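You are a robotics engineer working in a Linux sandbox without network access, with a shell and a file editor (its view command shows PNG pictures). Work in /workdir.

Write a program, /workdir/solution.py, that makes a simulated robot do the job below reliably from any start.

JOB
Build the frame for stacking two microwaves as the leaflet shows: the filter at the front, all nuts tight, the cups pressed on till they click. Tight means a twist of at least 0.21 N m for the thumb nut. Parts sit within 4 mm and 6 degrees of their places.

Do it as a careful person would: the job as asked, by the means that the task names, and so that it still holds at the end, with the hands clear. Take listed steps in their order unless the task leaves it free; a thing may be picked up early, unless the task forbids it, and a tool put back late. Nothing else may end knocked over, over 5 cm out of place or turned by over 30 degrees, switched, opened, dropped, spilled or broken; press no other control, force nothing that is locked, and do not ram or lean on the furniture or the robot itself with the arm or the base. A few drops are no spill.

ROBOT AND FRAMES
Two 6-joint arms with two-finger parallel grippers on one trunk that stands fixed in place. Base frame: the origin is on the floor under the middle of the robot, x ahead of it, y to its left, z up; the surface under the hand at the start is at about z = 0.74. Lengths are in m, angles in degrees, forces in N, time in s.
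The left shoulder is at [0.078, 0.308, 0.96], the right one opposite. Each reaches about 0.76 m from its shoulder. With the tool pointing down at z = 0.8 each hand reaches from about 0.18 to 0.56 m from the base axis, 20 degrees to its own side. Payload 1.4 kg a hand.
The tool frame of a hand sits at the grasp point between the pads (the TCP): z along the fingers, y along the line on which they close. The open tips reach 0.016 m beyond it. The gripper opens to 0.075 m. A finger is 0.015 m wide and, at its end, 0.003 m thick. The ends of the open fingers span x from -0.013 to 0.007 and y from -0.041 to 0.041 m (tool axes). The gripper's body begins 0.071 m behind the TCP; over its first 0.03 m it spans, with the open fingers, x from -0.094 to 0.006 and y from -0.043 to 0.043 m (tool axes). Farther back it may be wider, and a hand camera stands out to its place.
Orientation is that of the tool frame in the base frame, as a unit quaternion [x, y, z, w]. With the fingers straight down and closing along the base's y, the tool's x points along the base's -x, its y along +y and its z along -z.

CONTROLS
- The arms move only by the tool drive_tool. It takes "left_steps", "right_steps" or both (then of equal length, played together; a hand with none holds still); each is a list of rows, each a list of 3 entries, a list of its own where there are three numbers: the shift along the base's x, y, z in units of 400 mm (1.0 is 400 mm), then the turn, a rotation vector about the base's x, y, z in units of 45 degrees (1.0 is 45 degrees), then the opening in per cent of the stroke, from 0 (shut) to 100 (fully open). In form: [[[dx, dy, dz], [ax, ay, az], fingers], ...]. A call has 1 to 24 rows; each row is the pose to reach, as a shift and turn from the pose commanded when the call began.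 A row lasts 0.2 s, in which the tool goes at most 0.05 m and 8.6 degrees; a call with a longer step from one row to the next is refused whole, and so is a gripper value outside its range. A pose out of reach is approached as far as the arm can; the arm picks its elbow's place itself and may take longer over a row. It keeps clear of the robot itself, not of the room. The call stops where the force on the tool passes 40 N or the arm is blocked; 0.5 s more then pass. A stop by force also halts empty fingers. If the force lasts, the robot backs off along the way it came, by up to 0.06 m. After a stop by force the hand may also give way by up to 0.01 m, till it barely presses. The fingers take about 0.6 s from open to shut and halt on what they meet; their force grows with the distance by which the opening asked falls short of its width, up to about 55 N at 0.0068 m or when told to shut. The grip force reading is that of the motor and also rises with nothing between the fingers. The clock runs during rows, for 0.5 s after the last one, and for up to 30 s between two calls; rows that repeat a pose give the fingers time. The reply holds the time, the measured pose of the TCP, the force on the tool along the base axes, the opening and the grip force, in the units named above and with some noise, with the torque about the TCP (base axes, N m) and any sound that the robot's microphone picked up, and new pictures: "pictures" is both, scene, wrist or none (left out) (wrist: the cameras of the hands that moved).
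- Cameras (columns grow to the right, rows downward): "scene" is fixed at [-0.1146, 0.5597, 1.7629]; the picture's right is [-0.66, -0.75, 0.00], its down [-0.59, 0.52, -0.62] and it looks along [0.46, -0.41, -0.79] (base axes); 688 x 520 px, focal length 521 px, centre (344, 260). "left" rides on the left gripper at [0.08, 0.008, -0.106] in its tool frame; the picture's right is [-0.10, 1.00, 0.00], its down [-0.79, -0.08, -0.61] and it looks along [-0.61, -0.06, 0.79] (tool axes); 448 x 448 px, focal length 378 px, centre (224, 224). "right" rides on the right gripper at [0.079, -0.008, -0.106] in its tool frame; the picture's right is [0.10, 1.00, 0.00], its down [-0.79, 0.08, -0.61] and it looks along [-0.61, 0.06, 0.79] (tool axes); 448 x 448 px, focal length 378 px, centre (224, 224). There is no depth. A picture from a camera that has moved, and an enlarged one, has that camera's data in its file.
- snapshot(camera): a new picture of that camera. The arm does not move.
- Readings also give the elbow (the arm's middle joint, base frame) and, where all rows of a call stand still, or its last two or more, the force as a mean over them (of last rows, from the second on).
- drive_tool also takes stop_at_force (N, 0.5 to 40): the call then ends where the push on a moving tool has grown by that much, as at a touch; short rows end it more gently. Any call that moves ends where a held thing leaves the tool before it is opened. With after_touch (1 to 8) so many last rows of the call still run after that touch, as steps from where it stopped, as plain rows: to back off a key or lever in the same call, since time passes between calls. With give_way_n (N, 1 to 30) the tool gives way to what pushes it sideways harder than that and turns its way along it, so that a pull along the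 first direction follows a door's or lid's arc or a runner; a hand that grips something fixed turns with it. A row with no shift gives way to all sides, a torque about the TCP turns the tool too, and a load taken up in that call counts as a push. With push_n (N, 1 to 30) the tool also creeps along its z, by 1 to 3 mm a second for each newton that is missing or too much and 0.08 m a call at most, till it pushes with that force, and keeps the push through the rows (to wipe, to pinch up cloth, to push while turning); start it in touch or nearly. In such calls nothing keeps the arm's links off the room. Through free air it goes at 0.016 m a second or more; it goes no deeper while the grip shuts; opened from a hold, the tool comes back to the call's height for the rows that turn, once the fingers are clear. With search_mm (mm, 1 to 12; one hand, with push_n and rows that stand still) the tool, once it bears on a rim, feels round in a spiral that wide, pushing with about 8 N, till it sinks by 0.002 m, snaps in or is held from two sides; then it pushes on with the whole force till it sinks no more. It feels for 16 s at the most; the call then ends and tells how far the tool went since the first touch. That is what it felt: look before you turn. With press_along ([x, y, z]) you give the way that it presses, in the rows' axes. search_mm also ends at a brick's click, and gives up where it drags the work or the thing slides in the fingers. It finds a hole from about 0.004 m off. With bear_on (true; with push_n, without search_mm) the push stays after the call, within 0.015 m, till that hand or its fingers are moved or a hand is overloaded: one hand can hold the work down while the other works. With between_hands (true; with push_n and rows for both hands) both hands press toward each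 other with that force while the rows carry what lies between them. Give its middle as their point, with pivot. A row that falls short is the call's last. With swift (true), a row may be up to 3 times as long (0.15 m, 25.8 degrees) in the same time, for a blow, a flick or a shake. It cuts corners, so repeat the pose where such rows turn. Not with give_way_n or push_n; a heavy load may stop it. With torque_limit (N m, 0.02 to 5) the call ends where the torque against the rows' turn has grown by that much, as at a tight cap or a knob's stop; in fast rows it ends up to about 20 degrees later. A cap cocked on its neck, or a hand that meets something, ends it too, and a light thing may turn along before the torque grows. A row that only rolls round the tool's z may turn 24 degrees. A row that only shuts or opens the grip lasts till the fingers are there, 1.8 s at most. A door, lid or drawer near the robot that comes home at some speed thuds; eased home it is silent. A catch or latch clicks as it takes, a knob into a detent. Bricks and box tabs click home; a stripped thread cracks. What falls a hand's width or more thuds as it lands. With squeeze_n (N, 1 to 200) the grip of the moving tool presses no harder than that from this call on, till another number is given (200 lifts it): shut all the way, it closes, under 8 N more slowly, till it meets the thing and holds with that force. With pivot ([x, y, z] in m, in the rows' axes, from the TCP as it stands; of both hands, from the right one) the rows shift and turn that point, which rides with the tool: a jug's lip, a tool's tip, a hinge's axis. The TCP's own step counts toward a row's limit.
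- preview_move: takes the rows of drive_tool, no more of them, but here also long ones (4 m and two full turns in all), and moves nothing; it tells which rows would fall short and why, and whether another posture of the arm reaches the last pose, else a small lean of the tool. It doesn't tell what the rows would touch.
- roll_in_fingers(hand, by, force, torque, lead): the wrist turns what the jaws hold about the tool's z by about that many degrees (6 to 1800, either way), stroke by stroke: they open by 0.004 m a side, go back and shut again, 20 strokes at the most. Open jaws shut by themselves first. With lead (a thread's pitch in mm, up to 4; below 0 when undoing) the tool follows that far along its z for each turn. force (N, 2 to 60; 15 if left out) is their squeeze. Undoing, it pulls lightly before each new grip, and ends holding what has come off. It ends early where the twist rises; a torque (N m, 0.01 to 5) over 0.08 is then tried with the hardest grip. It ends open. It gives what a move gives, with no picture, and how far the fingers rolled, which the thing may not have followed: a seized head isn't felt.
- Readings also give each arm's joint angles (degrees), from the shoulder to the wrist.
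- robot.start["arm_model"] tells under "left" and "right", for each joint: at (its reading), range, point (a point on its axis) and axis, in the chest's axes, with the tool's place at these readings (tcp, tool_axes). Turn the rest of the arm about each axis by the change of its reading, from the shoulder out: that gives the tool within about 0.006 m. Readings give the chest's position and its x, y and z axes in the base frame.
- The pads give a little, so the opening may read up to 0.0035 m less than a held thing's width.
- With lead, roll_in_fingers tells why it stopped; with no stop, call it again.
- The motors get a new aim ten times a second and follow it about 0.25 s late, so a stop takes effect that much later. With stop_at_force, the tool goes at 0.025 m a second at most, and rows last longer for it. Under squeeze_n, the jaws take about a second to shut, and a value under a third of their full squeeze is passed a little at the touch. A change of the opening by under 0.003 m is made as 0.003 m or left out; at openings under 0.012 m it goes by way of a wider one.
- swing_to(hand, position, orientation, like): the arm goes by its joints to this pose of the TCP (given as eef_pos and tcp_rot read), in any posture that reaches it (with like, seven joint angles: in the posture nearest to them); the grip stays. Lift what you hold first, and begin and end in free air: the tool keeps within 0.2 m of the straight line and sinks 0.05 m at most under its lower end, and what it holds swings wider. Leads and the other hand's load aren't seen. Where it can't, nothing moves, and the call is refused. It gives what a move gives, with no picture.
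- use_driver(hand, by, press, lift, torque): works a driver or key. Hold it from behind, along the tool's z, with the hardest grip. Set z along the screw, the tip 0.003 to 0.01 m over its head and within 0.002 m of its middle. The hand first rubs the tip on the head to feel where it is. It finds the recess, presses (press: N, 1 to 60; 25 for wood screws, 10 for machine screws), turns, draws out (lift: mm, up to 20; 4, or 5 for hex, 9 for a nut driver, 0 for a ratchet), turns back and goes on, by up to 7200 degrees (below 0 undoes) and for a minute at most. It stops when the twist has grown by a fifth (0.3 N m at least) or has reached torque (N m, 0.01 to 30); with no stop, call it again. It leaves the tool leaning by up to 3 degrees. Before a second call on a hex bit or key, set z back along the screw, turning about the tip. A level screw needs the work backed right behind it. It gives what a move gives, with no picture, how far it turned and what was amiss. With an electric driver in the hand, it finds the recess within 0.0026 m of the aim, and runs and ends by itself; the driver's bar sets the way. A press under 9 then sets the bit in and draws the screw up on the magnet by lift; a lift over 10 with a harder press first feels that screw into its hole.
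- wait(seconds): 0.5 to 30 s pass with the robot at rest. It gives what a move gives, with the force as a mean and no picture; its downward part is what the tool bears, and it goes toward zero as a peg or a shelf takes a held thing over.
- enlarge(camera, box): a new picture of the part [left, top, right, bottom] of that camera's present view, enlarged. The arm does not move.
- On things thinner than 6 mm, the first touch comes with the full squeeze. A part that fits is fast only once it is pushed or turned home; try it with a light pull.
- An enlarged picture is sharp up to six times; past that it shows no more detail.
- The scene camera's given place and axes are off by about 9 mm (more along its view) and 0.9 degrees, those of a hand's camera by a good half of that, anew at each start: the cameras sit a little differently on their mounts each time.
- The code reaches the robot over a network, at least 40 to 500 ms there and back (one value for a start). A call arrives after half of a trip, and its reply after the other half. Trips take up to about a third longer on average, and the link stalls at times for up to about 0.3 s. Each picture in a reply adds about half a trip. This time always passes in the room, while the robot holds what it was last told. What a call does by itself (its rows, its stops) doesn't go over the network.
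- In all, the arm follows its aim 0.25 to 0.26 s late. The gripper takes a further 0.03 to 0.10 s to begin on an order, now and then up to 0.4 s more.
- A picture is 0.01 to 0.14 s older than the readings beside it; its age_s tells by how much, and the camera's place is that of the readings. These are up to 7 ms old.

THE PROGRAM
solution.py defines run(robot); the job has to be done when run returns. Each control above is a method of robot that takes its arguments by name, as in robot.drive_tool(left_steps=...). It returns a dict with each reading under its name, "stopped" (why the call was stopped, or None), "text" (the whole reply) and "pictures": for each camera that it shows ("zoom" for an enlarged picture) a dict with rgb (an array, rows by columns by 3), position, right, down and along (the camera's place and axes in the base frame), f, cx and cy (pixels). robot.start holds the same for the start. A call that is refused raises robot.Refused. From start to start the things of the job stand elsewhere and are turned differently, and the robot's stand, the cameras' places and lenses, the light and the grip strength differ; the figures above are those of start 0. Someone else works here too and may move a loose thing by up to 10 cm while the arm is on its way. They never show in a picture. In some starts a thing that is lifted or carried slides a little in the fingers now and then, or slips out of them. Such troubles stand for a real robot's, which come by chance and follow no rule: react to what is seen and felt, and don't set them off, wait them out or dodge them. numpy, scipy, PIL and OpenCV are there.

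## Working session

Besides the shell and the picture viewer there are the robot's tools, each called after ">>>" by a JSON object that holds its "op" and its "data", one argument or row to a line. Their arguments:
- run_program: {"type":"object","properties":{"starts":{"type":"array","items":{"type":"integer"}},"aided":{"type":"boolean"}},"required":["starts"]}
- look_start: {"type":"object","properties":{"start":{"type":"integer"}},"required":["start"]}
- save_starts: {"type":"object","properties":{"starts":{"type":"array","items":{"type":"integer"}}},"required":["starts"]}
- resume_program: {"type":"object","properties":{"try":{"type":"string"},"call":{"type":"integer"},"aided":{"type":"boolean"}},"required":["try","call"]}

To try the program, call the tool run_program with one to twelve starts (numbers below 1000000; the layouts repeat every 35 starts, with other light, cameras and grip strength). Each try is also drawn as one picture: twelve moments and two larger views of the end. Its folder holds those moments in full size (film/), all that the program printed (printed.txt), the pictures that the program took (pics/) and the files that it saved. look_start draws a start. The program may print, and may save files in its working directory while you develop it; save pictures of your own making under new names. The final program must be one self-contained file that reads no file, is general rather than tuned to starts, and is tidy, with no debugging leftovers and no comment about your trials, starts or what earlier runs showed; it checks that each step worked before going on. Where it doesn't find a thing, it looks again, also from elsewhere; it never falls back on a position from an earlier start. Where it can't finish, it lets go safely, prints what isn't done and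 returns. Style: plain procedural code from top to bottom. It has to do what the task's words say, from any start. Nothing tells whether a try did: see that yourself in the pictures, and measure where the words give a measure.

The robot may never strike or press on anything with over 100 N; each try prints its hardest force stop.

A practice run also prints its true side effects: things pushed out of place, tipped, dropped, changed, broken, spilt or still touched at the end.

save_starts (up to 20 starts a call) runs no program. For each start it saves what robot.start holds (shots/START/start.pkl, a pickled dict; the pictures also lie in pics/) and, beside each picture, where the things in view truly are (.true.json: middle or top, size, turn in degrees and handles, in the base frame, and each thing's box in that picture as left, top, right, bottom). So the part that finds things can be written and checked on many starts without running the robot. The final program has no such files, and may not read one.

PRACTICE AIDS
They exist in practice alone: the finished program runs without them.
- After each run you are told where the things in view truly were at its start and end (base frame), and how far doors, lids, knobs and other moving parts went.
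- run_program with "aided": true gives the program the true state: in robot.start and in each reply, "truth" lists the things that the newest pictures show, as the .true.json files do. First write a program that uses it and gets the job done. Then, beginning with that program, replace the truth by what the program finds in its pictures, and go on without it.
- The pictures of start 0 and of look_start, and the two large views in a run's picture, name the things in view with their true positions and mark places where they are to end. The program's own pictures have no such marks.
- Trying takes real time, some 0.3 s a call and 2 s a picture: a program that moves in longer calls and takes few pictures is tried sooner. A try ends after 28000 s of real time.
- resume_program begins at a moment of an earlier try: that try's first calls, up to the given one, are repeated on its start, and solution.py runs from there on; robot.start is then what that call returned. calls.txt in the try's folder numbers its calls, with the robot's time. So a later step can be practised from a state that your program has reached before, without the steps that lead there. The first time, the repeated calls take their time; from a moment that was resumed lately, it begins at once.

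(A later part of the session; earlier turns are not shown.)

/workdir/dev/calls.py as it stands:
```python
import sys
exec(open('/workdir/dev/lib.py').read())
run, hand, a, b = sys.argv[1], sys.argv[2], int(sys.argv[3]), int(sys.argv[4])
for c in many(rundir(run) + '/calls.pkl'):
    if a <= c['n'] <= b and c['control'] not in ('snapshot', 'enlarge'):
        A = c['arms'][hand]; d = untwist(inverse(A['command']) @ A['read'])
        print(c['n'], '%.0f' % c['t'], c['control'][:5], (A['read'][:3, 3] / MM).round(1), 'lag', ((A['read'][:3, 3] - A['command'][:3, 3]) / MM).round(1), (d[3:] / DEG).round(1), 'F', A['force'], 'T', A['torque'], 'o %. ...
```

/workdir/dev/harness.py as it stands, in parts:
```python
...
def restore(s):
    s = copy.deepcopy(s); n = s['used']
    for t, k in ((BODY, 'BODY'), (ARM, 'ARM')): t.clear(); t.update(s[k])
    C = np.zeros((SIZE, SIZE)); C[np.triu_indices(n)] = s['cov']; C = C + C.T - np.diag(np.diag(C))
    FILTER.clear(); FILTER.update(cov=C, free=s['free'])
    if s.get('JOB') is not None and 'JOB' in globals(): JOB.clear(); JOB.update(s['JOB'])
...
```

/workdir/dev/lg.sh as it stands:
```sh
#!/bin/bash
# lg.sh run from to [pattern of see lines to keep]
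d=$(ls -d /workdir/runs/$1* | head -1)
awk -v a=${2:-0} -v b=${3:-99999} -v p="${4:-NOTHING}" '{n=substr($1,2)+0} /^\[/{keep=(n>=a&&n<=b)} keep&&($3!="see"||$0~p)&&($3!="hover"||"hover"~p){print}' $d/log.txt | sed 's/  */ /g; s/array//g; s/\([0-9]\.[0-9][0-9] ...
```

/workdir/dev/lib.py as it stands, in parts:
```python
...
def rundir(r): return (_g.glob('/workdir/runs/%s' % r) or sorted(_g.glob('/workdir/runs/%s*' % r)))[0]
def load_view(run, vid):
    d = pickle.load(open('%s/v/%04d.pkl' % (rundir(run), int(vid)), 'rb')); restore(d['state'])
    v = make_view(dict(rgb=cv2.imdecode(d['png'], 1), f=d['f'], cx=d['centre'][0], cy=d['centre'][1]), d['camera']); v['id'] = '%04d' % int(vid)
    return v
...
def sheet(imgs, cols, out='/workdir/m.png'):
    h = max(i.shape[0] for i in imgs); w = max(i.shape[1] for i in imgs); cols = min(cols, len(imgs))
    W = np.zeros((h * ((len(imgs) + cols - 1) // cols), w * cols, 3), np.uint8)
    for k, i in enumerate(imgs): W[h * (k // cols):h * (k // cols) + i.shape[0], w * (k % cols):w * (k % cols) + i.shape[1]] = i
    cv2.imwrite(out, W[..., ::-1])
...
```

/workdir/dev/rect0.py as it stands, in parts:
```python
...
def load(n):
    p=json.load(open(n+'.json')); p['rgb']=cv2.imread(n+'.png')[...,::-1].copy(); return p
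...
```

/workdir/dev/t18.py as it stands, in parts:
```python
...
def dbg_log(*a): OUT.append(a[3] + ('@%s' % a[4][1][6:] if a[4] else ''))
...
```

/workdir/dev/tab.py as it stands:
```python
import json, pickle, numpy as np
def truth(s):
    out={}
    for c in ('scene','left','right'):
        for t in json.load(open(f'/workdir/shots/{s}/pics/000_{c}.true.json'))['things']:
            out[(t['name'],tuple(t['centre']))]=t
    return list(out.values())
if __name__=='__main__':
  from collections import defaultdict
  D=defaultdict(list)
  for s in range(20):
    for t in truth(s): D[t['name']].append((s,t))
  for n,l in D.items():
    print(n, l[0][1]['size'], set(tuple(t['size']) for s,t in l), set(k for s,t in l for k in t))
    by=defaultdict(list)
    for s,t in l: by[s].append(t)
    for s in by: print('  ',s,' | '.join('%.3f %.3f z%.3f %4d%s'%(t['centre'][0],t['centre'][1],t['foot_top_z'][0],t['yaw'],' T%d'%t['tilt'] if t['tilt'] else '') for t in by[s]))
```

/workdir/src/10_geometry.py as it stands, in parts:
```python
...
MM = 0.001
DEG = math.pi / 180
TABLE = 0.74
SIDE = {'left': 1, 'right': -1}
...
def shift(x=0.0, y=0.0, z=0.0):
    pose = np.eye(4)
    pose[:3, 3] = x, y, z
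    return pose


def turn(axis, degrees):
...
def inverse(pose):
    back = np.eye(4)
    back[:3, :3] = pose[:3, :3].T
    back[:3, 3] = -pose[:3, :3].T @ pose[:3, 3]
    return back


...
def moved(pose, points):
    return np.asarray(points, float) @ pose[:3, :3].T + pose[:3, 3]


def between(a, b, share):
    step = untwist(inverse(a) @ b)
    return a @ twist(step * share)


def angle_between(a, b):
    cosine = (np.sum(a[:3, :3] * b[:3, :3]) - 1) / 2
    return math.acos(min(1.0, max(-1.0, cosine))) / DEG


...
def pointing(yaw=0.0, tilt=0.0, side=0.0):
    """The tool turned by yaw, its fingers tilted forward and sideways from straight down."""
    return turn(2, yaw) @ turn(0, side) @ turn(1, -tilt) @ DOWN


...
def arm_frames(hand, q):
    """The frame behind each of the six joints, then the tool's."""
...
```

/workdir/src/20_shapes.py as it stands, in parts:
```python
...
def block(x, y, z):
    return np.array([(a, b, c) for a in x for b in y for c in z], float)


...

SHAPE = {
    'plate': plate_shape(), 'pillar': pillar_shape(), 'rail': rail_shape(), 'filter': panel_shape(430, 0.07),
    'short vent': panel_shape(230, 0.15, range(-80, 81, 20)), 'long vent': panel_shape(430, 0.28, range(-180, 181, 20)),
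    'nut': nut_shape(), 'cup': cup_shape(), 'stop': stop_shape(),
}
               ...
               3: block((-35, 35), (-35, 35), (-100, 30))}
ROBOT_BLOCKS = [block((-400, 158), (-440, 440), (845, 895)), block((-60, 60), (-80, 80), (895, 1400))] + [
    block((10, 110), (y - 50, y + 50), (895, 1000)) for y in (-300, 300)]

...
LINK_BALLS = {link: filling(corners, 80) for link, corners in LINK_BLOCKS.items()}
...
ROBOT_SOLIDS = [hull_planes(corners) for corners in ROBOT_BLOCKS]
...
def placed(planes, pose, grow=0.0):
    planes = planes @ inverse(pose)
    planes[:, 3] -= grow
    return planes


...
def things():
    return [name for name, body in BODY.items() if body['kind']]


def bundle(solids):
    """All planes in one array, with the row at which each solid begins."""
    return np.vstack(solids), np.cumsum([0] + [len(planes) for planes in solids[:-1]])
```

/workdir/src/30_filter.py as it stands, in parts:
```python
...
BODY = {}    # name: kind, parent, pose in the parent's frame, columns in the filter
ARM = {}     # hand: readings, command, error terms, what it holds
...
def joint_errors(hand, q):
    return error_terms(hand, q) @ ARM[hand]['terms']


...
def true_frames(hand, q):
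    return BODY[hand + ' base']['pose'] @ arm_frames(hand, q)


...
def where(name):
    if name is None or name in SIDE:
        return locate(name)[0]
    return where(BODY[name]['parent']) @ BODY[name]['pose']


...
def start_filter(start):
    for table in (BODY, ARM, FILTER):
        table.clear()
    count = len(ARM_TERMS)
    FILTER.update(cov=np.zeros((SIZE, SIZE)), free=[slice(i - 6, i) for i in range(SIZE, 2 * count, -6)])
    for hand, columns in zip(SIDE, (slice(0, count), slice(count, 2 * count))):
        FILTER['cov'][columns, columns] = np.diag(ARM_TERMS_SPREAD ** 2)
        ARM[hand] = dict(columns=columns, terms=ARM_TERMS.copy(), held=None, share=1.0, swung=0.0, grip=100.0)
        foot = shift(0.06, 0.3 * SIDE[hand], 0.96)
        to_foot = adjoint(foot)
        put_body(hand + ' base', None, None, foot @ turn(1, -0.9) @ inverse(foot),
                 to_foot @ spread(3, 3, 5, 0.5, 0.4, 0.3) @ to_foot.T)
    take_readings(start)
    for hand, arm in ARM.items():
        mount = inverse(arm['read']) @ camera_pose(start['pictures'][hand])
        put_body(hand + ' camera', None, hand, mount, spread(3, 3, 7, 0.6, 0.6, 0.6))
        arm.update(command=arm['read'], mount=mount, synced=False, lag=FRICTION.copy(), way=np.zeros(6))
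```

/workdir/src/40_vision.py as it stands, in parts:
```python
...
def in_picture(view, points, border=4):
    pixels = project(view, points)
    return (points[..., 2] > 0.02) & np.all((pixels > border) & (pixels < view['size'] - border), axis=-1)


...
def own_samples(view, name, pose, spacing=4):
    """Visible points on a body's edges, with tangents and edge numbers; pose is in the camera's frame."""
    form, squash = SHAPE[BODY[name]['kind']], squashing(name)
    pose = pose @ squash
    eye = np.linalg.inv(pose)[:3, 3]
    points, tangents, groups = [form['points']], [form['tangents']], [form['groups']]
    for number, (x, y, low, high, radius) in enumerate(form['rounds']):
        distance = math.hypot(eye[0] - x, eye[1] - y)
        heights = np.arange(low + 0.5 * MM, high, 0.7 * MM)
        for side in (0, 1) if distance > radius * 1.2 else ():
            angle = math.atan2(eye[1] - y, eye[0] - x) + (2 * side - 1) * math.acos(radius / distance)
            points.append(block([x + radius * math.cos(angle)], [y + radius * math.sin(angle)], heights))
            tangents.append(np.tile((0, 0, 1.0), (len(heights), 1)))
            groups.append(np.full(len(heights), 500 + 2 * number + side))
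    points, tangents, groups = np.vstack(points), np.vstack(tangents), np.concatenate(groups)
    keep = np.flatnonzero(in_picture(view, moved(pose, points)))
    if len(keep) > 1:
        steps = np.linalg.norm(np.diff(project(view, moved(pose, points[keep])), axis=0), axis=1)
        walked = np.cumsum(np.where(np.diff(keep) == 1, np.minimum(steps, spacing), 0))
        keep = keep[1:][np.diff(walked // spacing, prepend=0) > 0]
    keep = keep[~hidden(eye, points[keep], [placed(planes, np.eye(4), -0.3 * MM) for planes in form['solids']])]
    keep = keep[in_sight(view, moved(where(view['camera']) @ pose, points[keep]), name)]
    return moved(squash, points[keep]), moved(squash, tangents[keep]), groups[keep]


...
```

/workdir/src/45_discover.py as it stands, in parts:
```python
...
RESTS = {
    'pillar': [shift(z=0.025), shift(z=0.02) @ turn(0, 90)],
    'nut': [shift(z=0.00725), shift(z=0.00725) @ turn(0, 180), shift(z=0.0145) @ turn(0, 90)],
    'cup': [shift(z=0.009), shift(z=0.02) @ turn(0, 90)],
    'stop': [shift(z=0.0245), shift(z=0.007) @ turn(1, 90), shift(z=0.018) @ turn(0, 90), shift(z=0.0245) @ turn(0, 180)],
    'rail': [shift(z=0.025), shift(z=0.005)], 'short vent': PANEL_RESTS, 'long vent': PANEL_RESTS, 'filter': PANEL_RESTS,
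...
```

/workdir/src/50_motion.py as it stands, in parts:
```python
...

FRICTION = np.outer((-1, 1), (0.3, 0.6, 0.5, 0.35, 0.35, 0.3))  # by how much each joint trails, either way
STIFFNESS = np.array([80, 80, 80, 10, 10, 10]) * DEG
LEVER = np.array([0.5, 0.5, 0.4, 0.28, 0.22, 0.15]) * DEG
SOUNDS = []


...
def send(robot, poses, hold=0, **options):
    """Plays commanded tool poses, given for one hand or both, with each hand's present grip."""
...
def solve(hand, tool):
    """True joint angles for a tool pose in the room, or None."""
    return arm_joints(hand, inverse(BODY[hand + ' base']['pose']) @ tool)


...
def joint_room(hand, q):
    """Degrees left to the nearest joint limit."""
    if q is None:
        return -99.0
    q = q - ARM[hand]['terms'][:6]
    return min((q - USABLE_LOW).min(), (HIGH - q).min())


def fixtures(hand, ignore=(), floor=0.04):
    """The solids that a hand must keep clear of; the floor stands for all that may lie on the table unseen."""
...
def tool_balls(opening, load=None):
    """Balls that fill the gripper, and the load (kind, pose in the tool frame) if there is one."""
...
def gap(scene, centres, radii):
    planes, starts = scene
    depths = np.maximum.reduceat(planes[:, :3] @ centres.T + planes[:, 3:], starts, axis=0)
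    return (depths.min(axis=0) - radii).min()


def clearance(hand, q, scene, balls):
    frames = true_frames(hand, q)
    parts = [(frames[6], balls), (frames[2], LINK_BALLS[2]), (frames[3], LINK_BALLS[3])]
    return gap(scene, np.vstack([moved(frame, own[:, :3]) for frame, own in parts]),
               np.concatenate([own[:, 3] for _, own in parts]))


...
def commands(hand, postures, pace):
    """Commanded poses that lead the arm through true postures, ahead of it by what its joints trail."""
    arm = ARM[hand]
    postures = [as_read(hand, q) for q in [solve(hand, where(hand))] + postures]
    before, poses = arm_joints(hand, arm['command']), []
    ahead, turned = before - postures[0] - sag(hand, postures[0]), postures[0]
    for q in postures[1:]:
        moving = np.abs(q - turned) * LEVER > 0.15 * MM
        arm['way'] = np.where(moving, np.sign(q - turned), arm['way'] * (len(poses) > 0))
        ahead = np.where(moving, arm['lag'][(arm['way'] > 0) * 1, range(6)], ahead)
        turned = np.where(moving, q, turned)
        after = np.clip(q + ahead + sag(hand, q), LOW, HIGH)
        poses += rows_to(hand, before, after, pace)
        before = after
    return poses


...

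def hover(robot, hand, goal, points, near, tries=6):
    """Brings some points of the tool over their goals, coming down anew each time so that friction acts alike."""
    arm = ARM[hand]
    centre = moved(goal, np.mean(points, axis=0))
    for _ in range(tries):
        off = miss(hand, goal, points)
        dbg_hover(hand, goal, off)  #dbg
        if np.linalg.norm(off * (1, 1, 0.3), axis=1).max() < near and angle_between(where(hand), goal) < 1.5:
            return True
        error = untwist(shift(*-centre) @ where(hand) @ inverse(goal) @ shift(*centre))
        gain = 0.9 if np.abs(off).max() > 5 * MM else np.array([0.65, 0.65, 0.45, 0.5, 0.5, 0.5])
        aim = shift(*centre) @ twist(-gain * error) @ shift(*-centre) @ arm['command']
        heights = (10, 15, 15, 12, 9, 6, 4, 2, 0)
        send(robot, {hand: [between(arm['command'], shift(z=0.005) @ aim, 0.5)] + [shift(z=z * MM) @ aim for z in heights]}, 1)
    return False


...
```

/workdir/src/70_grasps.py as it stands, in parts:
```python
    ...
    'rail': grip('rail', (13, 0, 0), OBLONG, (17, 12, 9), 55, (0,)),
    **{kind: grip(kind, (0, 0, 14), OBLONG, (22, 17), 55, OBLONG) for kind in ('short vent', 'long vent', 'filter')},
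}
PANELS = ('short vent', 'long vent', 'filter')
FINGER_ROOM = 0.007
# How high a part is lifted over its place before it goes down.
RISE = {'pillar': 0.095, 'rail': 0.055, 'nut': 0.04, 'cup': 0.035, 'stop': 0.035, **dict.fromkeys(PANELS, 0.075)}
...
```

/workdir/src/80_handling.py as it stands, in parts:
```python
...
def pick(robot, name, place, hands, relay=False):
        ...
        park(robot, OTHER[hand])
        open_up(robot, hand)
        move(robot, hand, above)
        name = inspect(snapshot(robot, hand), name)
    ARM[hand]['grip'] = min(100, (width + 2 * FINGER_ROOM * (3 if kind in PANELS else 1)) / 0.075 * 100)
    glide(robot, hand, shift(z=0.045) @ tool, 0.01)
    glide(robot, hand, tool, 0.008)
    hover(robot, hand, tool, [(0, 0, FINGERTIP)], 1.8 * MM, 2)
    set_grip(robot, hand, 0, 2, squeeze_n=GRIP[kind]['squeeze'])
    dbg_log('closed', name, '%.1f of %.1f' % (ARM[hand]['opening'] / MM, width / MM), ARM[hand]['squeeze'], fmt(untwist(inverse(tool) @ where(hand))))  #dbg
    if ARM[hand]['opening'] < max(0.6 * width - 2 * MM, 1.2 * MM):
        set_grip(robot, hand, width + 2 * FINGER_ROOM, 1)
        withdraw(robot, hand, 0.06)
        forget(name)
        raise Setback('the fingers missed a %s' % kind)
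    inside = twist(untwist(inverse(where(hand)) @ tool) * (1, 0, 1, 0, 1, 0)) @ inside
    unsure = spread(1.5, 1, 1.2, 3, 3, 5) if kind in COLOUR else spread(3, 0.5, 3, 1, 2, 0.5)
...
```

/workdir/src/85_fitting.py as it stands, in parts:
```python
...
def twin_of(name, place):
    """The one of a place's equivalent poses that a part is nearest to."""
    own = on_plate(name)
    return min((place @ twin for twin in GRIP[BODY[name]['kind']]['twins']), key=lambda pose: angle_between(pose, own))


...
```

View /workdir/m.png

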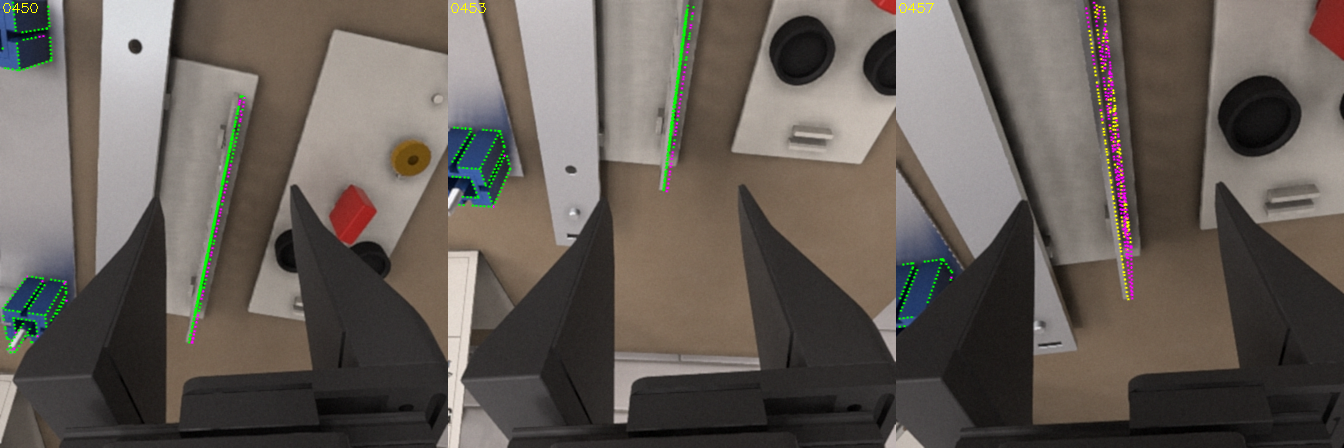

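```bash
cd /workdir; dev/lg.sh 034_start8 215 345 "hover" | grep -v "^\[.*hover" | head -34; python3 dev/calls.py 034_start8 right 224 246 | sed 's/  */ /g' | cut -c1-140; python3 dev/tru.py 034_start8 220 262 pillar
```

```text
[217 355s] closed pillar 1 40.0 of 40.0 27.4 (2.02 0.62 0.51 | -0.18 0.40 -0.13)
[218 358s] lifted [-3.82 3.16 -8.56] [-2.42 1.73 -2.98] [ 0.3 0.3 -1.9]
[223 364s] FOLLOW 0.65 0.71 n 48 (0.28 -0.22 -0.23 | -0.05 -0.00 0.04)
[223 364s] FOLLOW 0.65 0.76 n 46 (1.71 -0.63 -0.30 | -0.08 -0.00 0.23)
[227 370s] at [[-2.9, -1.8, 14.6]] [-3.1 -1. -0.6]
[233 386s] at [[-0.3, -0.4, 7.7]] [-0.1 -0.6 2.9]
[237 390s] at [[-3.0, -0.6, 16.0]] [ 1.4 0.4 -1.1]
[244 410s] at [[1.1, -0.0, 9.7]] [-0.4 0.3 3.4]
[248 413s] at [[-1.8, -2.2, 15.3]] [ 2.5 1.1 -0.1]
[255 433s] at [[-0.2, 1.8, 10.1]] [-1.1 0. 4.7]
[259 436s] at [[-3.4, -2.9, 12.5]] [3.9 1. 0. ]
[266 456s] at [[2.4, -0.5, 10.6]] [-0.7 -0.2 3.3]
[270 460s] at [[-1.3, -0.2, 17.3]] [-0.6 -0.1 0.1]
[273 468s] at [[0.5, -0.6, 8.3]] [-0.3 0.5 3. ]
[277 471s] at [[-2.0, -0.5, 17.3]] [ 3.5 0.5 -1. ]
[282 485s] at [[-0.2, 0.2, 8.1]] [-0.2 0.6 3.3]
[286 489s] at [[-0.6, -0.7, 19.1]] [-0.4 0.2 0.1]
[293 508s] at [[1.6, 1.3, 10.2]] [-1.2 -0.2 3.3]
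[297 512s] at [[-3.5, -2.1, 15.3]] [ 0. -0.2 0.6]
[301 523s] at [[0.3, -1.7, 8.8]] [-1.4 0.5 4. ]
[305 526s] at [[-1.8, 0.8, 18.6]] [-0.6 -0.3 -0.8]
[307 531s] at [[-0.1, 0.7, 7.8]] [-0.6 -0.6 3.9]
[311 535s] at [[-0.7, 0.9, 18.5]] [-1.8 -0.6 1.1]
[315 546s] at [[1.0, -1.1, 9.2]] [-1.6 0.3 3.9]
[316 548s] SETBACK a pillar does not go in
[323 556s] at [[-5.0, -0.9, 16.2]] [-1.4 -0.1 -0.4]
[326 564s] at [[1.0, 0.9, 9.5]] [-1.1 0.1 3.8]
[330 567s] at [[-0.0, -0.4, 19.9]] [-3. -1.3 -0.7]
[334 578s] at [[0.7, 0.1, 9.3]] [-2.7 -0.9 3.1]
[338 581s] at [[-2.1, 0.1, 18.3]] [ 1.2 -1.4 0.1]
[340 587s] at [[0.3, 0.5, 8.3]] [-0.1 0.4 4.3]
[344 590s] at [[-2.5, -0.4, 16.0]] [ 0.3 0.6 -0.5]
224 367 drive [ 602.2 -180.4 806.4] lag [-0.7 2.5 5.7] [-0. 0.2 0.1] F [0.6 0.1 0.8] T [0.01, 0.06, 0.02] o 40.0 27.5
225 368 drive [ 600.4 -181.7 793.1] lag [-2.2 0.6 1.6] [0.1 0.3 0. ] F [-3. -1. 0.2] T [0.0, 0.01, 0.01] o 40.0 27.8
226 370 wait [ 600.4 -181.7 793.2] lag [-2.2 0.6 1.7] [-0. 0.3 0.1] F [-3.1 -1. -0.6] T [0.0, 0.0, -0.02] o 40.0 27.5
228 373 drive [ 603. -180.4 794.9] lag [-1.3 0.6 5. ] [-0.1 0.4 -0. ] F [-4.6 -0.3 0.6] T [-0.02, 0.12, -0.03] o 40.0 27.8
229 376 drive [ 603.2 -179.5 789.8] lag [-1. 0.2 4.7] [-0.1 0.4 0. ] F [-0.6 0.1 0.6] T [0.01, 0.07, 0.02] o 40.0 27.9
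230 379 drive [ 603.3 -179. 790.1] lag [-0.6 -0.1 5.1] [-0.3 0.4 -0. ] F [ 0.3 -0.6 -0.4] T [0.03, 0.07, 0.09] o 40.0 27.4
231 382 drive [ 603. -178.8 789.3] lag [-0.4 -0.7 4.6] [-0.2 0.4 0. ] F [0.4 0.2 0.6] T [0.03, 0.07, 0.01] o 40.0 27.3
232 385 drive [ 602.9 -178.4 789. ] lag [-0.2 -1. 4.2] [-0.3 0.4 -0.1] F [ 1.4 -0.4 -0.4] T [0.02, 0.05, 0.05] o 40.0 27.5
233 386 drive [ 602.3 -178.1 786.1] lag [-0.8 -0.7 10.8] [-0.3 0.4 -0.1] F [-0.1 -0.6 2.9] T [0.01, 0.05, 0.02] o 40.0 27.3
234 388 drive [ 599.7 -177.6 799.7] lag [ -7.1 -2.9 -17.6] [ 0.2 2.4 -0.4] F [ 0.3 -0.6 -2.4] T [0.05, 0.02, 0.05] o 40.0 27.4
235 389 drive [ 600.4 -179.8 795. ] lag [-5.1 -0.9 -8.4] [ 0.6 1.5 -0.4] F [ 2.4 0.7 -1.7] T [-0.06, 0.0, 0.02] o 40.0 27.5
236 390 wait [ 600.4 -179.8 795. ] lag [-5.1 -0.9 -8.4] [ 0.6 1.5 -0.4] F [ 1.4 0.4 -1.1] T [-0.02, 0.01, 0.02] o 40.0 27.9
238 394 drive [ 603.9 -178.9 794.6] lag [-3.8 -0.5 -4.2] [ 0.4 1. -0.2] F [ 1.6 0.7 -0.2] T [-0.04, 0.02, -0.03] o 40.0 28.0
239 396 drive [ 602.9 -179. 792.9] lag [-4.3 -0. -3.7] [ 0.3 0.9 -0.1] F [-2. -0.8 0.4] T [-0.01, 0.01, 0.01] o 40.0 27.7
240 399 drive [ 604.9 -179.1 796. ] lag [-2.4 -0.1 0.8] [0.2 0.5 0.1] F [-1. -0.2 -0.2] T [-0.01, 0.0, -0.01] o 40.0 28.1
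241 402 drive [ 604.1 -179.2 793.1] lag [-1.7 0.4 3.6] [-0.1 0.3 0.1] F [-1.7 -0.1 0.3] T [-0.04, 0.03, -0.01] o 40.0 28.0
242 405 drive [ 603.6 -179.6 791.5] lag [-1.5 0.4 3.5] [-0.2 0.1 0.1] F [0.5 0.1 0.3] T [0.03, 0.04, -0.01] o 40.0 28.3
243 408 drive [ 603.3 -180. 791.4] lag [-1.4 0.2 4.2] [-0. 0.1 -0. ] F [0.1 0.1 1.2] T [-0.03, 0.04, 0.0] o 40.0 27.3
244 410 drive [ 603.9 -179.7 788.2] lag [-0.8 0.5 12.8] [-0. -0.1 -0. ] F [-0.4 0.3 3.4] T [-0.04, 0.06, -0.01] o 40.0 27.7
245 411 drive [ 598.9 -181.2 797.4] lag [ -9.2 -0.7 -19.9] [ 0.5 2.6 -0.5] F [-0.2 0.5 -2.9] T [-0.04, -0.02, 0.03] o 40.0 27.7
246 412 drive [ 601.1 -179.4 794.3] lag [-4. -1.7 -9.4] [ 0.1 1.3 -0. ] F [ 1.8 0.6 -0.7] T [0.02, 0.0, -0.01] o 40.0 27.6
220 r pillar 1 est [-149.  -606.8  120. ] yaw 101 tilt 1 true [-150.6 -606.5  119. ] -169.0 0
223 r pillar 1 est [ 129.8 -227.1  124.4] yaw 90 tilt 0 true [ 130.1 -227.3  124. ] -180.0 0
227 r pillar 1 est [ 127.3 -231.8   43.3] yaw 90 tilt 1 true [ 127.  -232.3   42. ] -180.0 1
237 r pillar 1 est [ 127.4 -230.6   44.4] yaw 90 tilt 1 true [ 127.  -230.3   44. ] -180.0 1
248 r pillar 1 est [ 128.5 -231.6   43.8] yaw 90 tilt 0 true [ 128.  -232.3   43. ] -180.0 1
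259 r pillar 1 est [ 128.4 -232.6   44.3] yaw 90 tilt 1 true [ 128.  -232.3   40. ] -180.0 3
```

```bash
cd /workdir; python3 - <<'EOF'
import re
def sub(path, old, new, count=1):
    s = open(path).read(); assert s.count(old) >= 1, (path, old); open(path, 'w').write(s.replace(old, new, count))
sub('src/20_shapes.py', """ROBOT_BLOCKS = [block((-400, 158), (-440, 440), (845, 895)), block((-60, 60), (-80, 80), (895, 1400))] + [
    block((10, 110), (y - 50, y + 50), (895, 1000)) for y in (-300, 300)]""",
"""ROBOT_BLOCKS = [block((-400, 158), (-425, 425), (795, 848)), block((-60, 60), (-80, 80), (848, 1400))] + [
    block((10, 115), (y - 50, y + 50), (848, 1000)) for y in (-300, 300)]""")
sub('src/50_motion.py', """    frames = true_frames(hand, q)
    parts = [(frames[6], balls), (frames[2], LINK_BALLS[2]), (frames[3], LINK_BALLS[3])]
    return gap(scene, np.vstack([moved(frame, own[:, :3]) for frame, own in parts]),
               np.concatenate([own[:, 3] for _, own in parts]))
""", """    \"\"\"The room round an arm, or what is left of the margin that its controller keeps from the robot's body.\"\"\"
    frames = true_frames(hand, q)
    parts = [(frames[6], balls), (frames[2], LINK_BALLS[2]), (frames[3], LINK_BALLS[3])]
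    room = gap(scene, np.vstack([moved(frame, own[:, :3]) for frame, own in parts]),
               np.concatenate([own[:, 3] for _, own in parts]))
    if frames[6, 0, 3] > 0.38 or room < 0:
        return room
    read = arm_frames(hand, q - joint_errors(hand, q))[6]
    return min(room, gap(OWN_BODY, moved(read, balls[:, :3]), balls[:, 3]) - ARM[hand]['margin'])
""")
sub('src/50_motion.py', "SOUNDS = []\n", "OWN_BODY = bundle(ROBOT_SOLIDS)\nUP = np.array([0, 0, 1.0])\nSOUNDS = []\n")
sub('src/30_filter.py', "arm.update(command=arm['read'], mount=mount, synced=False, lag=FRICTION.copy(), way=np.zeros(6))",
    "arm.update(command=arm['read'], synced=False, margin=0.014)")
sub('src/50_motion.py', """        arm['way'] = np.where(moving, np.sign(q - turned), arm['way'] * (len(poses) > 0))
        ahead = np.where(moving, arm['lag'][(arm['way'] > 0) * 1, range(6)], ahead)
""", """        ahead = np.where(moving, np.sign(q - turned) * FRICTION, ahead)
""")
sub('src/50_motion.py', "FRICTION = np.outer((-1, 1), (0.3, 0.6, 0.5, 0.35, 0.35, 0.3))  # by how much each joint trails, either way",
    "FRICTION = np.array([0.3, 0.6, 0.5, 0.35, 0.35, 0.3])  # by how much each joint trails its command")
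sub('src/50_motion.py', """def hover(robot, hand, goal, points, near, tries=6):
    \"\"\"Brings some points of the tool over their goals, coming down anew each time so that friction acts alike.\"\"\"""",
"""def hover(robot, hand, goal, points, near, tries=6, back=UP):
    \"\"\"Brings some points of the tool to their goals, coming the same way each time so that friction acts alike.\"\"\"""")
sub('src/50_motion.py', """        heights = (10, 15, 15, 12, 9, 6, 4, 2, 0)
        send(robot, {hand: [between(arm['command'], shift(z=0.005) @ aim, 0.5)] + [shift(z=z * MM) @ aim for z in heights]}, 1)
""", """        way = [shift(*back * away * MM) @ aim for away in (5, 10, 15, 15, 12, 9, 6, 4, 2, 0)]
        send(robot, {hand: [between(arm['command'], way[0], 0.5)] + way[1:]}, 1)
""")
sub('src/40_vision.py', """    keep = np.flatnonzero(in_picture(view, moved(pose, points)))
""", """    grazed = BODY[name]['kind'] in PANELS and abs(eye[1]) < 0.27 * np.linalg.norm(eye - points, axis=1)
    keep = np.flatnonzero(in_picture(view, moved(pose, points)) & ~(grazed & (groups >= 12)))
""")
sub('src/70_grasps.py', "PANELS = ('short vent', 'long vent', 'filter')\n", "")
sub('src/70_grasps.py', "for kind in ('short vent', 'long vent', 'filter')},", "for kind in PANELS},")
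sub('src/20_shapes.py', "SHAPE = {\n", "PANELS = ('short vent', 'long vent', 'filter')\nSHAPE = {\n")
EOF
grep -n "'mount'\|'lag'\|'way'" src/*.py dev/harness.py dev/lib.py; dev/lg.sh 034_start3 100 112 | head; dev/lg.sh 034_start3 325 337 | head -8;  dev/lg.sh 034_start7 108 128 | head -12
```

```text
[110 154s] long rail 0.82 [0.44 0.42 0.76]
[110 154s] long short vent 0.39 [0.44 0.50 0.76]
[110 154s] long rail 0.76 [ 0.46 -0.20 0.76]
[110 154s] long short vent 0.18 [ 0.47 -0.27 0.77]
[110 154s] long long vent 0.32 [0.67 0.14 0.77]
[110 154s] long filter 0.37 [0.22 0.09 0.77]
[110 154s] PARTS [4, 4, 4, 2] cup 1 [464, -355, 755] T0; cup 2 [476, -422, 754] T0; cup 3 [475, 577, 755] T0; cup 4 [457, 661, 754] T1; filter 1 [224,
[111 160s] CHECKPOINT surveyed real 141
[111 160s] grasp stop 2 2 3.3 ('left', 'steep 47', 35, ([ 9., 0., 15.]), ([-35., 55., 80., -1., 98., 6.]))
[111 160s] grasp stop 1 2 inf None
[334 533s] grasp pillar 2 8 inf None
[334 533s] grasp pillar 2 72 9.0 ('right', 'steep 60', 49, ([ 0., 0., 30.]), ([ -3., 72., 57., -5., 66., -15.]))
[337 539s] grasp pillar 2 8 inf None
[337 539s] grasp pillar 2 72 inf None
[337 539s] SETBACK a pillar is out of reach
[337 539s] grasp pillar 2 8 inf None
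[337 539s] grasp pillar 2 72 inf None
[337 539s] SETBACK a pillar is out of reach
[108 166s] CHECKPOINT surveyed real 143
[108 166s] grasp stop 2 2 1.3 ('left', 'steep 23', 35, ([ 5., 0., 20.]), ([-62., 41., 96., 26., 77., -37.]))
[127 198s] grasp stop 1 2 inf None
[127 198s] grasp stop 1 216 inf None
[127 198s] SETBACK a stop is out of reach
[127 198s] grasp stop 1 2 inf None
[127 198s] grasp stop 1 216 inf None
[127 198s] SETBACK a stop is out of reach
[127 198s] grasp stop 1 2 inf None
[127 198s] grasp stop 1 216 inf None
[127 198s] SETBACK a stop is out of reach
[127 198s] grasp stop 1 2 inf None
```

```bash
cd /workdir; cat > dev/t29.py <<'EOF'
import sys
exec(open('/workdir/dev/lib.py').read())
# map of the parts as estimated at a checkpoint or view
imgs = []
for run, at in zip(sys.argv[1::2], sys.argv[2::2]):
    f = _g.glob('%s/ck/%04d*' % (rundir(run), int(at)))
    restore(pickle.load(open(f[0], 'rb'))['state']) if f else load_view(run, at)
    img = np.full((400, 760, 3), 255, np.uint8); px = lambda p: np.int32(np.c_[380 - p[:, 1] * 480, 440 - p[:, 0] * 480])
    cv2.polylines(img, [px(np.array([(.158, .425), (.158, -.425)]))], 0, (0, 0, 0))
    for n in things():
        c = moved(where(n), SHAPE[BODY[n]['kind']]['corners']); col = dict(pillar=(0, 0, 255), nut=(255, 140, 0), cup=(0, 0, 0), stop=(255, 0, 0)).get(BODY[n]['kind'], (120, 120, 120))
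        cv2.polylines(img, [cv2.convexHull(px(c))], 1, col)
        if BODY[n]['kind'] in ('stop', 'pillar') and not BODY[n]['parent']: print(run, n, (where(n)[:3, 3] / MM).round(), 'z', where(n)[:3, 2].round(2), 'x', where(n)[:3, 0].round(2))
    print(run, [(h, ARM[h]['terms'][:6].round(1)) for h in SIDE])
    imgs.append(img)
sheet(imgs, 2)
EOF
python3 dev/t29.py 034_start3 111 034_start7 128
```

```text
034_start3 pillar 1 [ 364. -519.  765.] z [0.   0.01 1.  ] x [ 0.83 -0.55  0.  ]
034_start3 pillar 2 [ 754. -263.  765.] z [ 0. -0.  1.] x [ 0.17 -0.98 -0.  ]
034_start3 stop 1 [ 319. -281.  740.] z [ 0.2   0.98 -0.  ] x [ 0.02 -0.01 -1.  ]
034_start3 pillar 3 [240. 556. 762.] z [-0. -0.  1.] x [ 0.97 -0.23  0.  ]
034_start3 pillar 4 [340. 762. 764.] z [-0.   -0.01  1.  ] x [-0.96  0.27 -0.  ]
034_start3 stop 2 [544. 654. 771.] z [-0.03 -0.03  1.  ] x [-0.72 -0.7  -0.04]
034_start3 [('left', array([ 0.2,  0.1,  0.2, -2.8,  1.2, -5. ])), ('right', array([ 0.1, -0.6,  0.3, -2.4,  1.3,  0.4]))]
034_start7 pillar 1 [ 331. -602.  763.] z [-0.  0.  1.] x [ 0.99 -0.16  0.  ]
034_start7 pillar 2 [ 472. -564.  763.] z [-0.01  0.    1.  ] x [0.99 0.11 0.01]
034_start7 pillar 3 [154. 514. 762.] z [ 0.03 -0.16  0.99] x [-0.14 -0.98 -0.15]
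034_start7 pillar 4 [447. 691. 765.] z [-0.02 -0.01  1.  ] x [-0.5  -0.87 -0.01]
034_start7 stop 2 [289. 689. 763.] z [-0.01 -0.01  1.  ] x [0.93 0.38 0.01]
034_start7 stop 1 [ 663. -167.  755.] z [ 0.53  0.85 -0.06] x [-0.04 -0.05 -1.  ]
034_start7 [('left', array([-0. , -0.2,  0.2,  0.1,  0.1, -0.1])), ('right', array([ 0.1,  0.2,  0.8, -1.9,  0.1, -1.3]))]
```

View /workdir/m.png

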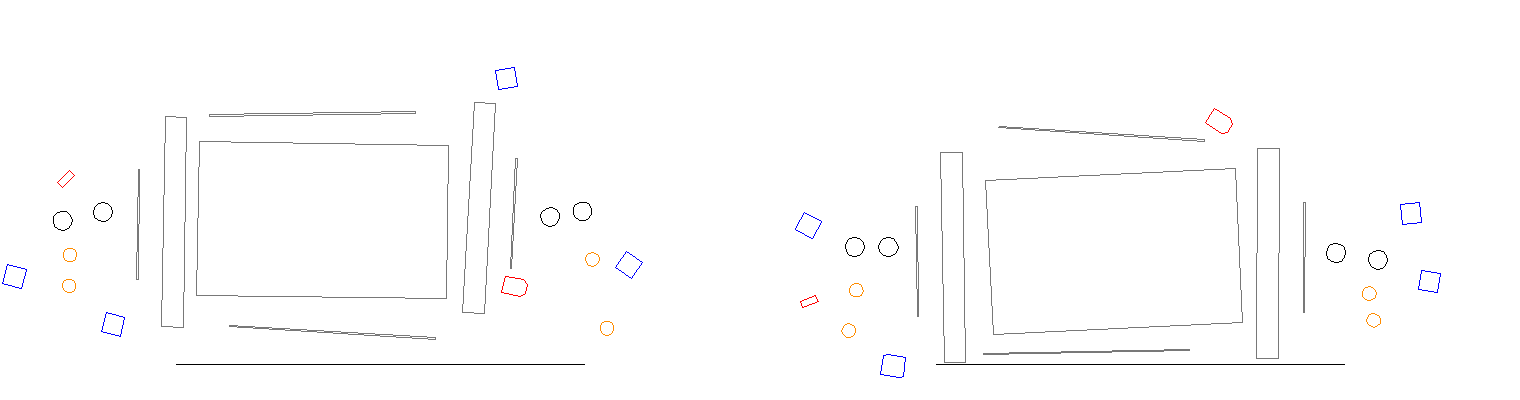

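```bash
cd /workdir; cat > src/70_grasps.py <<'EOF'
# ---------------------------------------------------------------- choosing grasps

def grasps_of(kind, heights, yaws, bites, step=7.5, along=0.0):
    """Grasps that aim at points on a part's upright axis, as (cost, width, tool pose)."""
    form, grasps = SHAPE[kind], []
    for height, yaw, tilt in block(heights, yaws, np.arange(-180, 180, step)):
        aim = shift(along * MM, 0, height * MM) @ pointing(yaw, tilt)
        planes = placed(form['solids'][0], inverse(aim))
        entry = min(offset / normal for normal, offset in planes[:, 2:] if normal < -1e-6)
        width = np.ptp(moved(inverse(aim), form['corners'])[:, 1])
        askew = 0 if kind in ('nut', 'cup') else abs((yaw + 45) % 90 - 45) / 5
        grasps += [(askew + 0.1 * rank ** 2, width, aim @ shift(z=bite * MM - entry - FINGERTIP))
                   for rank, bite in enumerate(bites)]
    return grasps


FINGERTIP = 0.016
ROUND, SQUARE, OBLONG = range(0, 360, 15), range(0, 360, 90), (0, 180)
# For each kind: the usual grasps, then those kept for parts that are hard to get at.
GRASPS = {
    'pillar': [grasps_of('pillar', (0,), ROUND, (30, 22, 15, 10)), grasps_of('pillar', (9, 16), ROUND, (22, 15, 10), 4)],
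    'nut': [grasps_of('nut', (2,), ROUND, (12, 9, 7)), grasps_of('nut', (4,), ROUND, (16, 12, 8), 4)],
    'cup': [grasps_of('cup', (0,), ROUND, (14, 12, 10)), grasps_of('cup', (4,), ROUND, (22, 16, 11), 4)],
    'stop': [grasps_of('stop', (13,), ROUND, (20, 15, 11, 8)), grasps_of('stop', (2, 16, 19), ROUND, (15, 11, 8), 4)],
    'rail': [grasps_of('rail', (0,), OBLONG, (17, 12, 9), along=13)],
    **{kind: [grasps_of(kind, (14,), OBLONG, (22, 17))] for kind in PANELS},
}
SQUEEZE = {'pillar': 30, 'nut': 20, 'cup': 4, 'stop': 25, 'rail': 55, **dict.fromkeys(PANELS, 55)}
# The turns that leave a part as it is.
TWINS = {kind: [turn(2, yaw) for yaw in yaws] for kind, yaws in dict(
    pillar=SQUARE, nut=ROUND, cup=ROUND, stop=OBLONG, rail=(0,), **dict.fromkeys(PANELS, OBLONG)).items()}
TWINS['pillar'] += [twin @ turn(0, 180) for twin in TWINS['pillar']]
# How high a part is lifted over its place before it goes down.
RISE = {'pillar': 0.095, 'rail': 0.055, 'nut': 0.04, 'cup': 0.035, 'stop': 0.035, **dict.fromkeys(PANELS, 0.075)}


def opening_for(width):
    return min(0.075, max(width + 0.014, 0.03))


def standoff(tool):
    """The pose from which a grasp is looked at and approached."""
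    return shift(z=0.02) @ tool @ shift(z=-0.045)


def leanings(kind, pose, most, level):
    """A pose with the cost nil, and for a panel those that it can be leant into about some level, with their costs."""
    hinge = shift(z=level)
    leans = range(-most, most + 1, 3) if kind in PANELS and abs(pose[2, 2]) > 0.7 else (0,)
    return [(abs(lean) / 4, pose @ hinge @ turn(0, lean) @ inverse(hinge)) for lean in leans]


def effort(hand, tool, rise, slack=0.0):
    """How awkward it is for an arm to hold this pose and to rise from it."""
    steepness = math.acos(min(1.0, max(-1.0, -tool[2, 2]))) / DEG
    room = joint_room(hand, solve(hand, tool)) + 3 * slack if steepness < 75 else 0
    if room > 3.5:
        room = min(room, joint_room(hand, solve(hand, shift(z=rise) @ tool)) + 3 * slack)
    return (steepness / 40) ** 2 + (6 / room) ** 2 if room > 3.5 else math.inf


def best_pose(hand, choices, grasp, opening, scene, rise, limit=math.inf, slack=0.0):
    """Of some (cost, pose) of a part, the cheapest that the hand can hold it in; (limit, None) if none is under the limit."""
    best, balls = (limit, None), tool_balls(opening) - (0, 0, 0, 2 * MM * slack)
    rated = [(cost + effort(hand, pose @ grasp, rise, slack), pose) for cost, pose in choices if cost < limit]
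    for cost, pose in sorted(rated, key=lambda entry: entry[0]):
        if cost >= best[0] - 0.05:
            break
        room = math.inf
        for tool in (pose @ grasp, shift(z=rise) @ pose @ grasp, standoff(pose @ grasp)):
            if room > MM:
                q = solve(hand, tool)
                room = min(room, clearance(hand, q, scene, balls)) if joint_room(hand, q) > 0 else 0
        if room > MM and cost + (2.5 * MM / room) ** 2 < best[0]:
            best = cost + (2.5 * MM / room) ** 2, pose
    return best


def goal_choices(name, place):
    """The poses in which a part may go to its place on the plate; a long one is best not swung round."""
    kind = BODY[name]['kind']
    twins = [where('plate') @ place @ twin for twin in TWINS[kind]]
    return [(cost + angle_between(twin, where(name)) / (20 if kind in PANELS else 900), pose)
            for twin in twins for cost, pose in leanings(kind, twin, 15, -0.022)]


def relay_choices(name, place):
    """Poses in which a small part may be put down on the plate to be taken anew, the more like its place the better."""
    kind, side = BODY[name]['kind'], np.sign(place[1, 3])
    choices = []
    for number, rest in enumerate(RESTS[kind][:{'stop': 3, 'pillar': 2}.get(kind, 1)]):
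        for yaw in range(0, 360, 30):
            for twin in TWINS[kind][:8 if number and kind == 'pillar' else 2]:
                turned = turn(2, yaw) @ rest @ twin
                if number:
                    cost = 6 + (turned[0, 2] - 0.5 * side * turned[1, 2] if kind == 'stop' else -abs(turned[0, 2]))
                else:
                    cost = min(angle_between(turned, other) for other in TWINS[kind]) / 45
                choices += [(cost + more, where('plate') @ shift(x, side * y, 3 * MM) @ turned)
                            for more, x, y in ((0, 0.03, 0.08), (0.5, 0.0, -0.08), (0.3, -0.02, 0.13))]
    return [(cost, pose) for cost, pose in choices
            if all(other == name or np.linalg.norm((where(other) - pose)[:2, 3]) > 0.06 for other in things() if other != 'plate')]


def choose_grasp(name, hands, ends, coming=()):
    """The hand, its pose and the part's pose and width in it, for the best grasp that also serves one of the ends."""
    kind, pose = BODY[name]['kind'], where(name)
    floor = np.clip(moved(pose, SHAPE[kind]['corners'])[:, 2].min() - TABLE, 0, 0.008)
    starts, best = leanings(kind, pose, 48, 0.014), (math.inf, None)
    for tier, hand in [(tier, hand) for tier in range(len(GRASPS[kind])) for hand in hands]:
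        if tier and best[0] < 8:
            break
        scene = bundle(fixtures(hand, [name], floor) + list(coming))
        grasps = [(tier + cost + angle_between(pose @ grasp, where(hand)) / 300, width, grasp)
                  for cost, width, grasp in GRASPS[kind][tier] if (pose @ grasp)[2, 2] < -0.2]
        least = [cost + min(more + effort(hand, start @ grasp, 0.05) for more, start in starts) for cost, _, grasp in grasps]
        for index in np.argsort(least):
            cost, width, grasp = grasps[index]
            if least[index] >= best[0]:
                break
            first, start = best_pose(hand, starts, grasp, opening_for(width), scene, 0.05, best[0] - cost)
            if start is not None:
                last, end = best_pose(hand, ends, grasp, width + 0.008, scene, RISE[kind], best[0] - cost - first)
                if end is not None:
                    best = cost + first + last, (hand, start @ grasp, inverse(grasp), width)
    dbg_log('grasp', name, len(ends), '%.1f' % best[0], best[1] and (best[1][0], 'steep %.0f' % (math.acos(-best[1][1][2, 2]) / DEG), round(best[1][3] / MM), (best[1][2][:3, 3] / MM).round(), solve(best[1][0], best[1][1]).round()))  #dbg
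    return best[1]


EOF
sed -i "s/GRIP\[BODY\[name\]\['kind'\]\]\['twins'\]/TWINS[BODY[name]['kind']]/" src/85_fitting.py; sed -i "s/GRIP\[kind\]\['squeeze'\]/SQUEEZE[kind]/" src/80_handling.py; grep -n "GRIP\b\|FINGER_ROOM" src/*.py
(time python3 dev/t18.py 1 3 5 7 16) 2>&1 | grep -v "^$\|user\|sys" & python3 dev/t18.py 0 2 4 6 8 9 10; wait
```

```text
src/80_handling.py:115:    ARM[hand]['grip'] = min(100, (width + 2 * FINGER_ROOM * (3 if kind in PANELS else 1)) / 0.075 * 100)
src/80_handling.py:122:        set_grip(robot, hand, width + 2 * FINGER_ROOM, 1)
0 0.495 lo:19.7@62 nu:1.9@30/s17 nu:s17 cu:2.4@38/p35 cu:p40 st:3.3@45 st:6.9@53
2 0.449 lo:11.1@62 nu:1.4@23/s21 nu:s21 cu:1.8@30/p30 cu:p30 st:inf/3.5@45 st:6.2@45
4 0.425 pi:7.2@44 lo:11.9@39 nu:0.9@0/s23 nu:s23 cu:1.4@23/p25 cu:p25 st:2.0@30 st:10.1@53
6 0.412 lo:8.2@36 fi:inf nu:1.0@8/s23 nu:s23 cu:1.3@23/p20 cu:p20 st:1.5@30
8 0.477 lo:16.4@47 nu:1.4@23/s19 nu:s17 cu:2.4@38/p30 cu:p35 st:5.9@53 st:3.3@45
1 0.438 lo:11.9@35 nu:0.8@0/s23 nu:s21 cu:1.4@23/p25 cu:p30 st:inf/7.7@64 st:2.5@38
3 0.450 pi:8.0@52 lo:9.9@31 nu:1.4@23/s21 nu:s19 cu:1.8@30/p30 cu:p35 st:9.2@45 st:inf/6.7@0
5 0.450 lo:10.8@39 nu:1.3@15/s21 nu:s19 cu:1.8@30/p25 cu:p35 st:inf/inf st:2.9@45
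7 0.394 lo:8.2@30 fi:inf nu:0.7@0/s23 nu:s23 cu:0.9@15/p15 cu:p20 st:1.3@23 st:6.8@38
16 0.374 lo:6.9@60 fi:inf nu:0.7@0/s23 nu:s23 cu:0.9@15/p15 cu:p5 st:1.0@23
real	1m26.062s
9 0.450 pi:7.0@53 lo:13.8@52 nu:1.4@23/s19 nu:s23 cu:2.0@30/p30 cu:p25 st:3.0@45 st:2.1@38
10 0.450 pi:4.7@23 lo:13.4@58 nu:1.1@8/s21 nu:s21 cu:1.8@30/p25 cu:p30 st:2.0@38 st:2.9@45
```

```bash
cd /workdir; cat > dev/t30.py <<'EOF'
import sys
exec(open('/workdir/dev/lib.py').read())
S0=pickle.load(open('/workdir/shots/0/start.pkl','rb')); start_filter(S0)
for x, y in ((.185, .109), (.175, -.062)):
  P = shift(x, y, .772) @ turn(2, 90); hand = 'left' if y > 0 else 'right'; print(x, y)
  for lean in (-48, -36, -24, -12, 0, 12, 24, 36, 48):
    Q = P @ shift(z=.014) @ turn(0, lean) @ shift(z=-.014); res = []
    for c, w, g in GRASPS['filter'][0]:
        T = Q @ g
        if T[2, 2] > -0.3: continue
        out = []
        for tool in (T, shift(z=.05) @ T, standoff(T)):
            q = solve(hand, tool)
            if joint_room(hand, q) < 3: break
            b = tool_balls(0.03); read = arm_frames(hand, q - joint_errors(hand, q))[6]
            out.append([gap(bundle([S]), moved(read, b[:, :3]), b[:, 3]) / MM for S in ROBOT_SOLIDS])
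        else: res.append((np.min(out), np.min(out, axis=1).round(), np.min(out, axis=0).round(), solve(hand, T).round()))
    if res: print(lean, *max(res, key=lambda r: r[0])[1:])
EOF
python3 dev/t30.py
```

```text
0.185 0.109
-48 [-42. -33. -41.] [-42. -39.  84. 131.] [ 83.  54. 103.  68. 131.  27.]
-36 [-37. -36. -30.] [-36. -37. 283. -22.] [ 83.   1. 168. -19. 119. -22.]
-24 [-30.  -3. -21.] [-30. -21. 257.  -4.] [ 75.   0. 158.   1. 107. -22.]
-12 [-21.   1.  -1.] [-21.  34. 258.  14.] [ 65.   0. 153.   8.  93. -27.]
0 [-11.   5.   6.] [-11.  76. 323.  37.] [ 43.  -7. 164.  -5.  63. -40.]
12 [ 1.  8. 17.] [  1.  92. 284.  64.] [ 45.   7. 145.  20.  65. -40.]
24 [ 8.  9. 23.] [  8. 106. 324.  67.] [ 31.  13. 146.  19.  46. -49.]
36 [ 9. 11. 26.] [  9. 107. 353.  53.] [ 19.  24. 145.  21.  30. -58.]
48 [11. 12. 32.] [ 11. 109. 353.  55.] [ 18.  35. 134.  37.  26. -64.]
0.175 -0.062
-48 [-42. -39. -54.] [-42. -54. 138.  78.] [ 89.  48. 105.  57. 133.  21.]
-36 [-41. -27. -25.] [-41. -23. 158.  56.] [ 84.  51.  98.  64. 123.  13.]
-24 [-34. -10. -16.] [-34. -11.   0. 275.] [ 74.  -0. 170. -33.  98. -27.]
-12 [-27.  -7.  -9.] [-27.  24.  15. 257.] [ 67.   1. 158. -12.  88. -25.]
0 [-18.  -4.  -1.] [-18.  65.  36. 260.] [ 59.   2. 153.  -1.  74. -28.]
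12 [-9. -2.  7.] [ -9.  82.  54. 237.] [ 54.  12. 139.  17.  67. -31.]
24 [-0. -1. 13.] [ -1.  96.  57. 276.] [ 42.  14. 144.   9.  47. -35.]
36 [-0.  1. 17.] [ -0.  98.  44. 305.] [ 31.  22. 148.  -2.  30. -34.]
48 [ 2.  3. 22.] [  2. 100.  46. 305.] [ 29.  31. 139.  13.  24. -38.]
```

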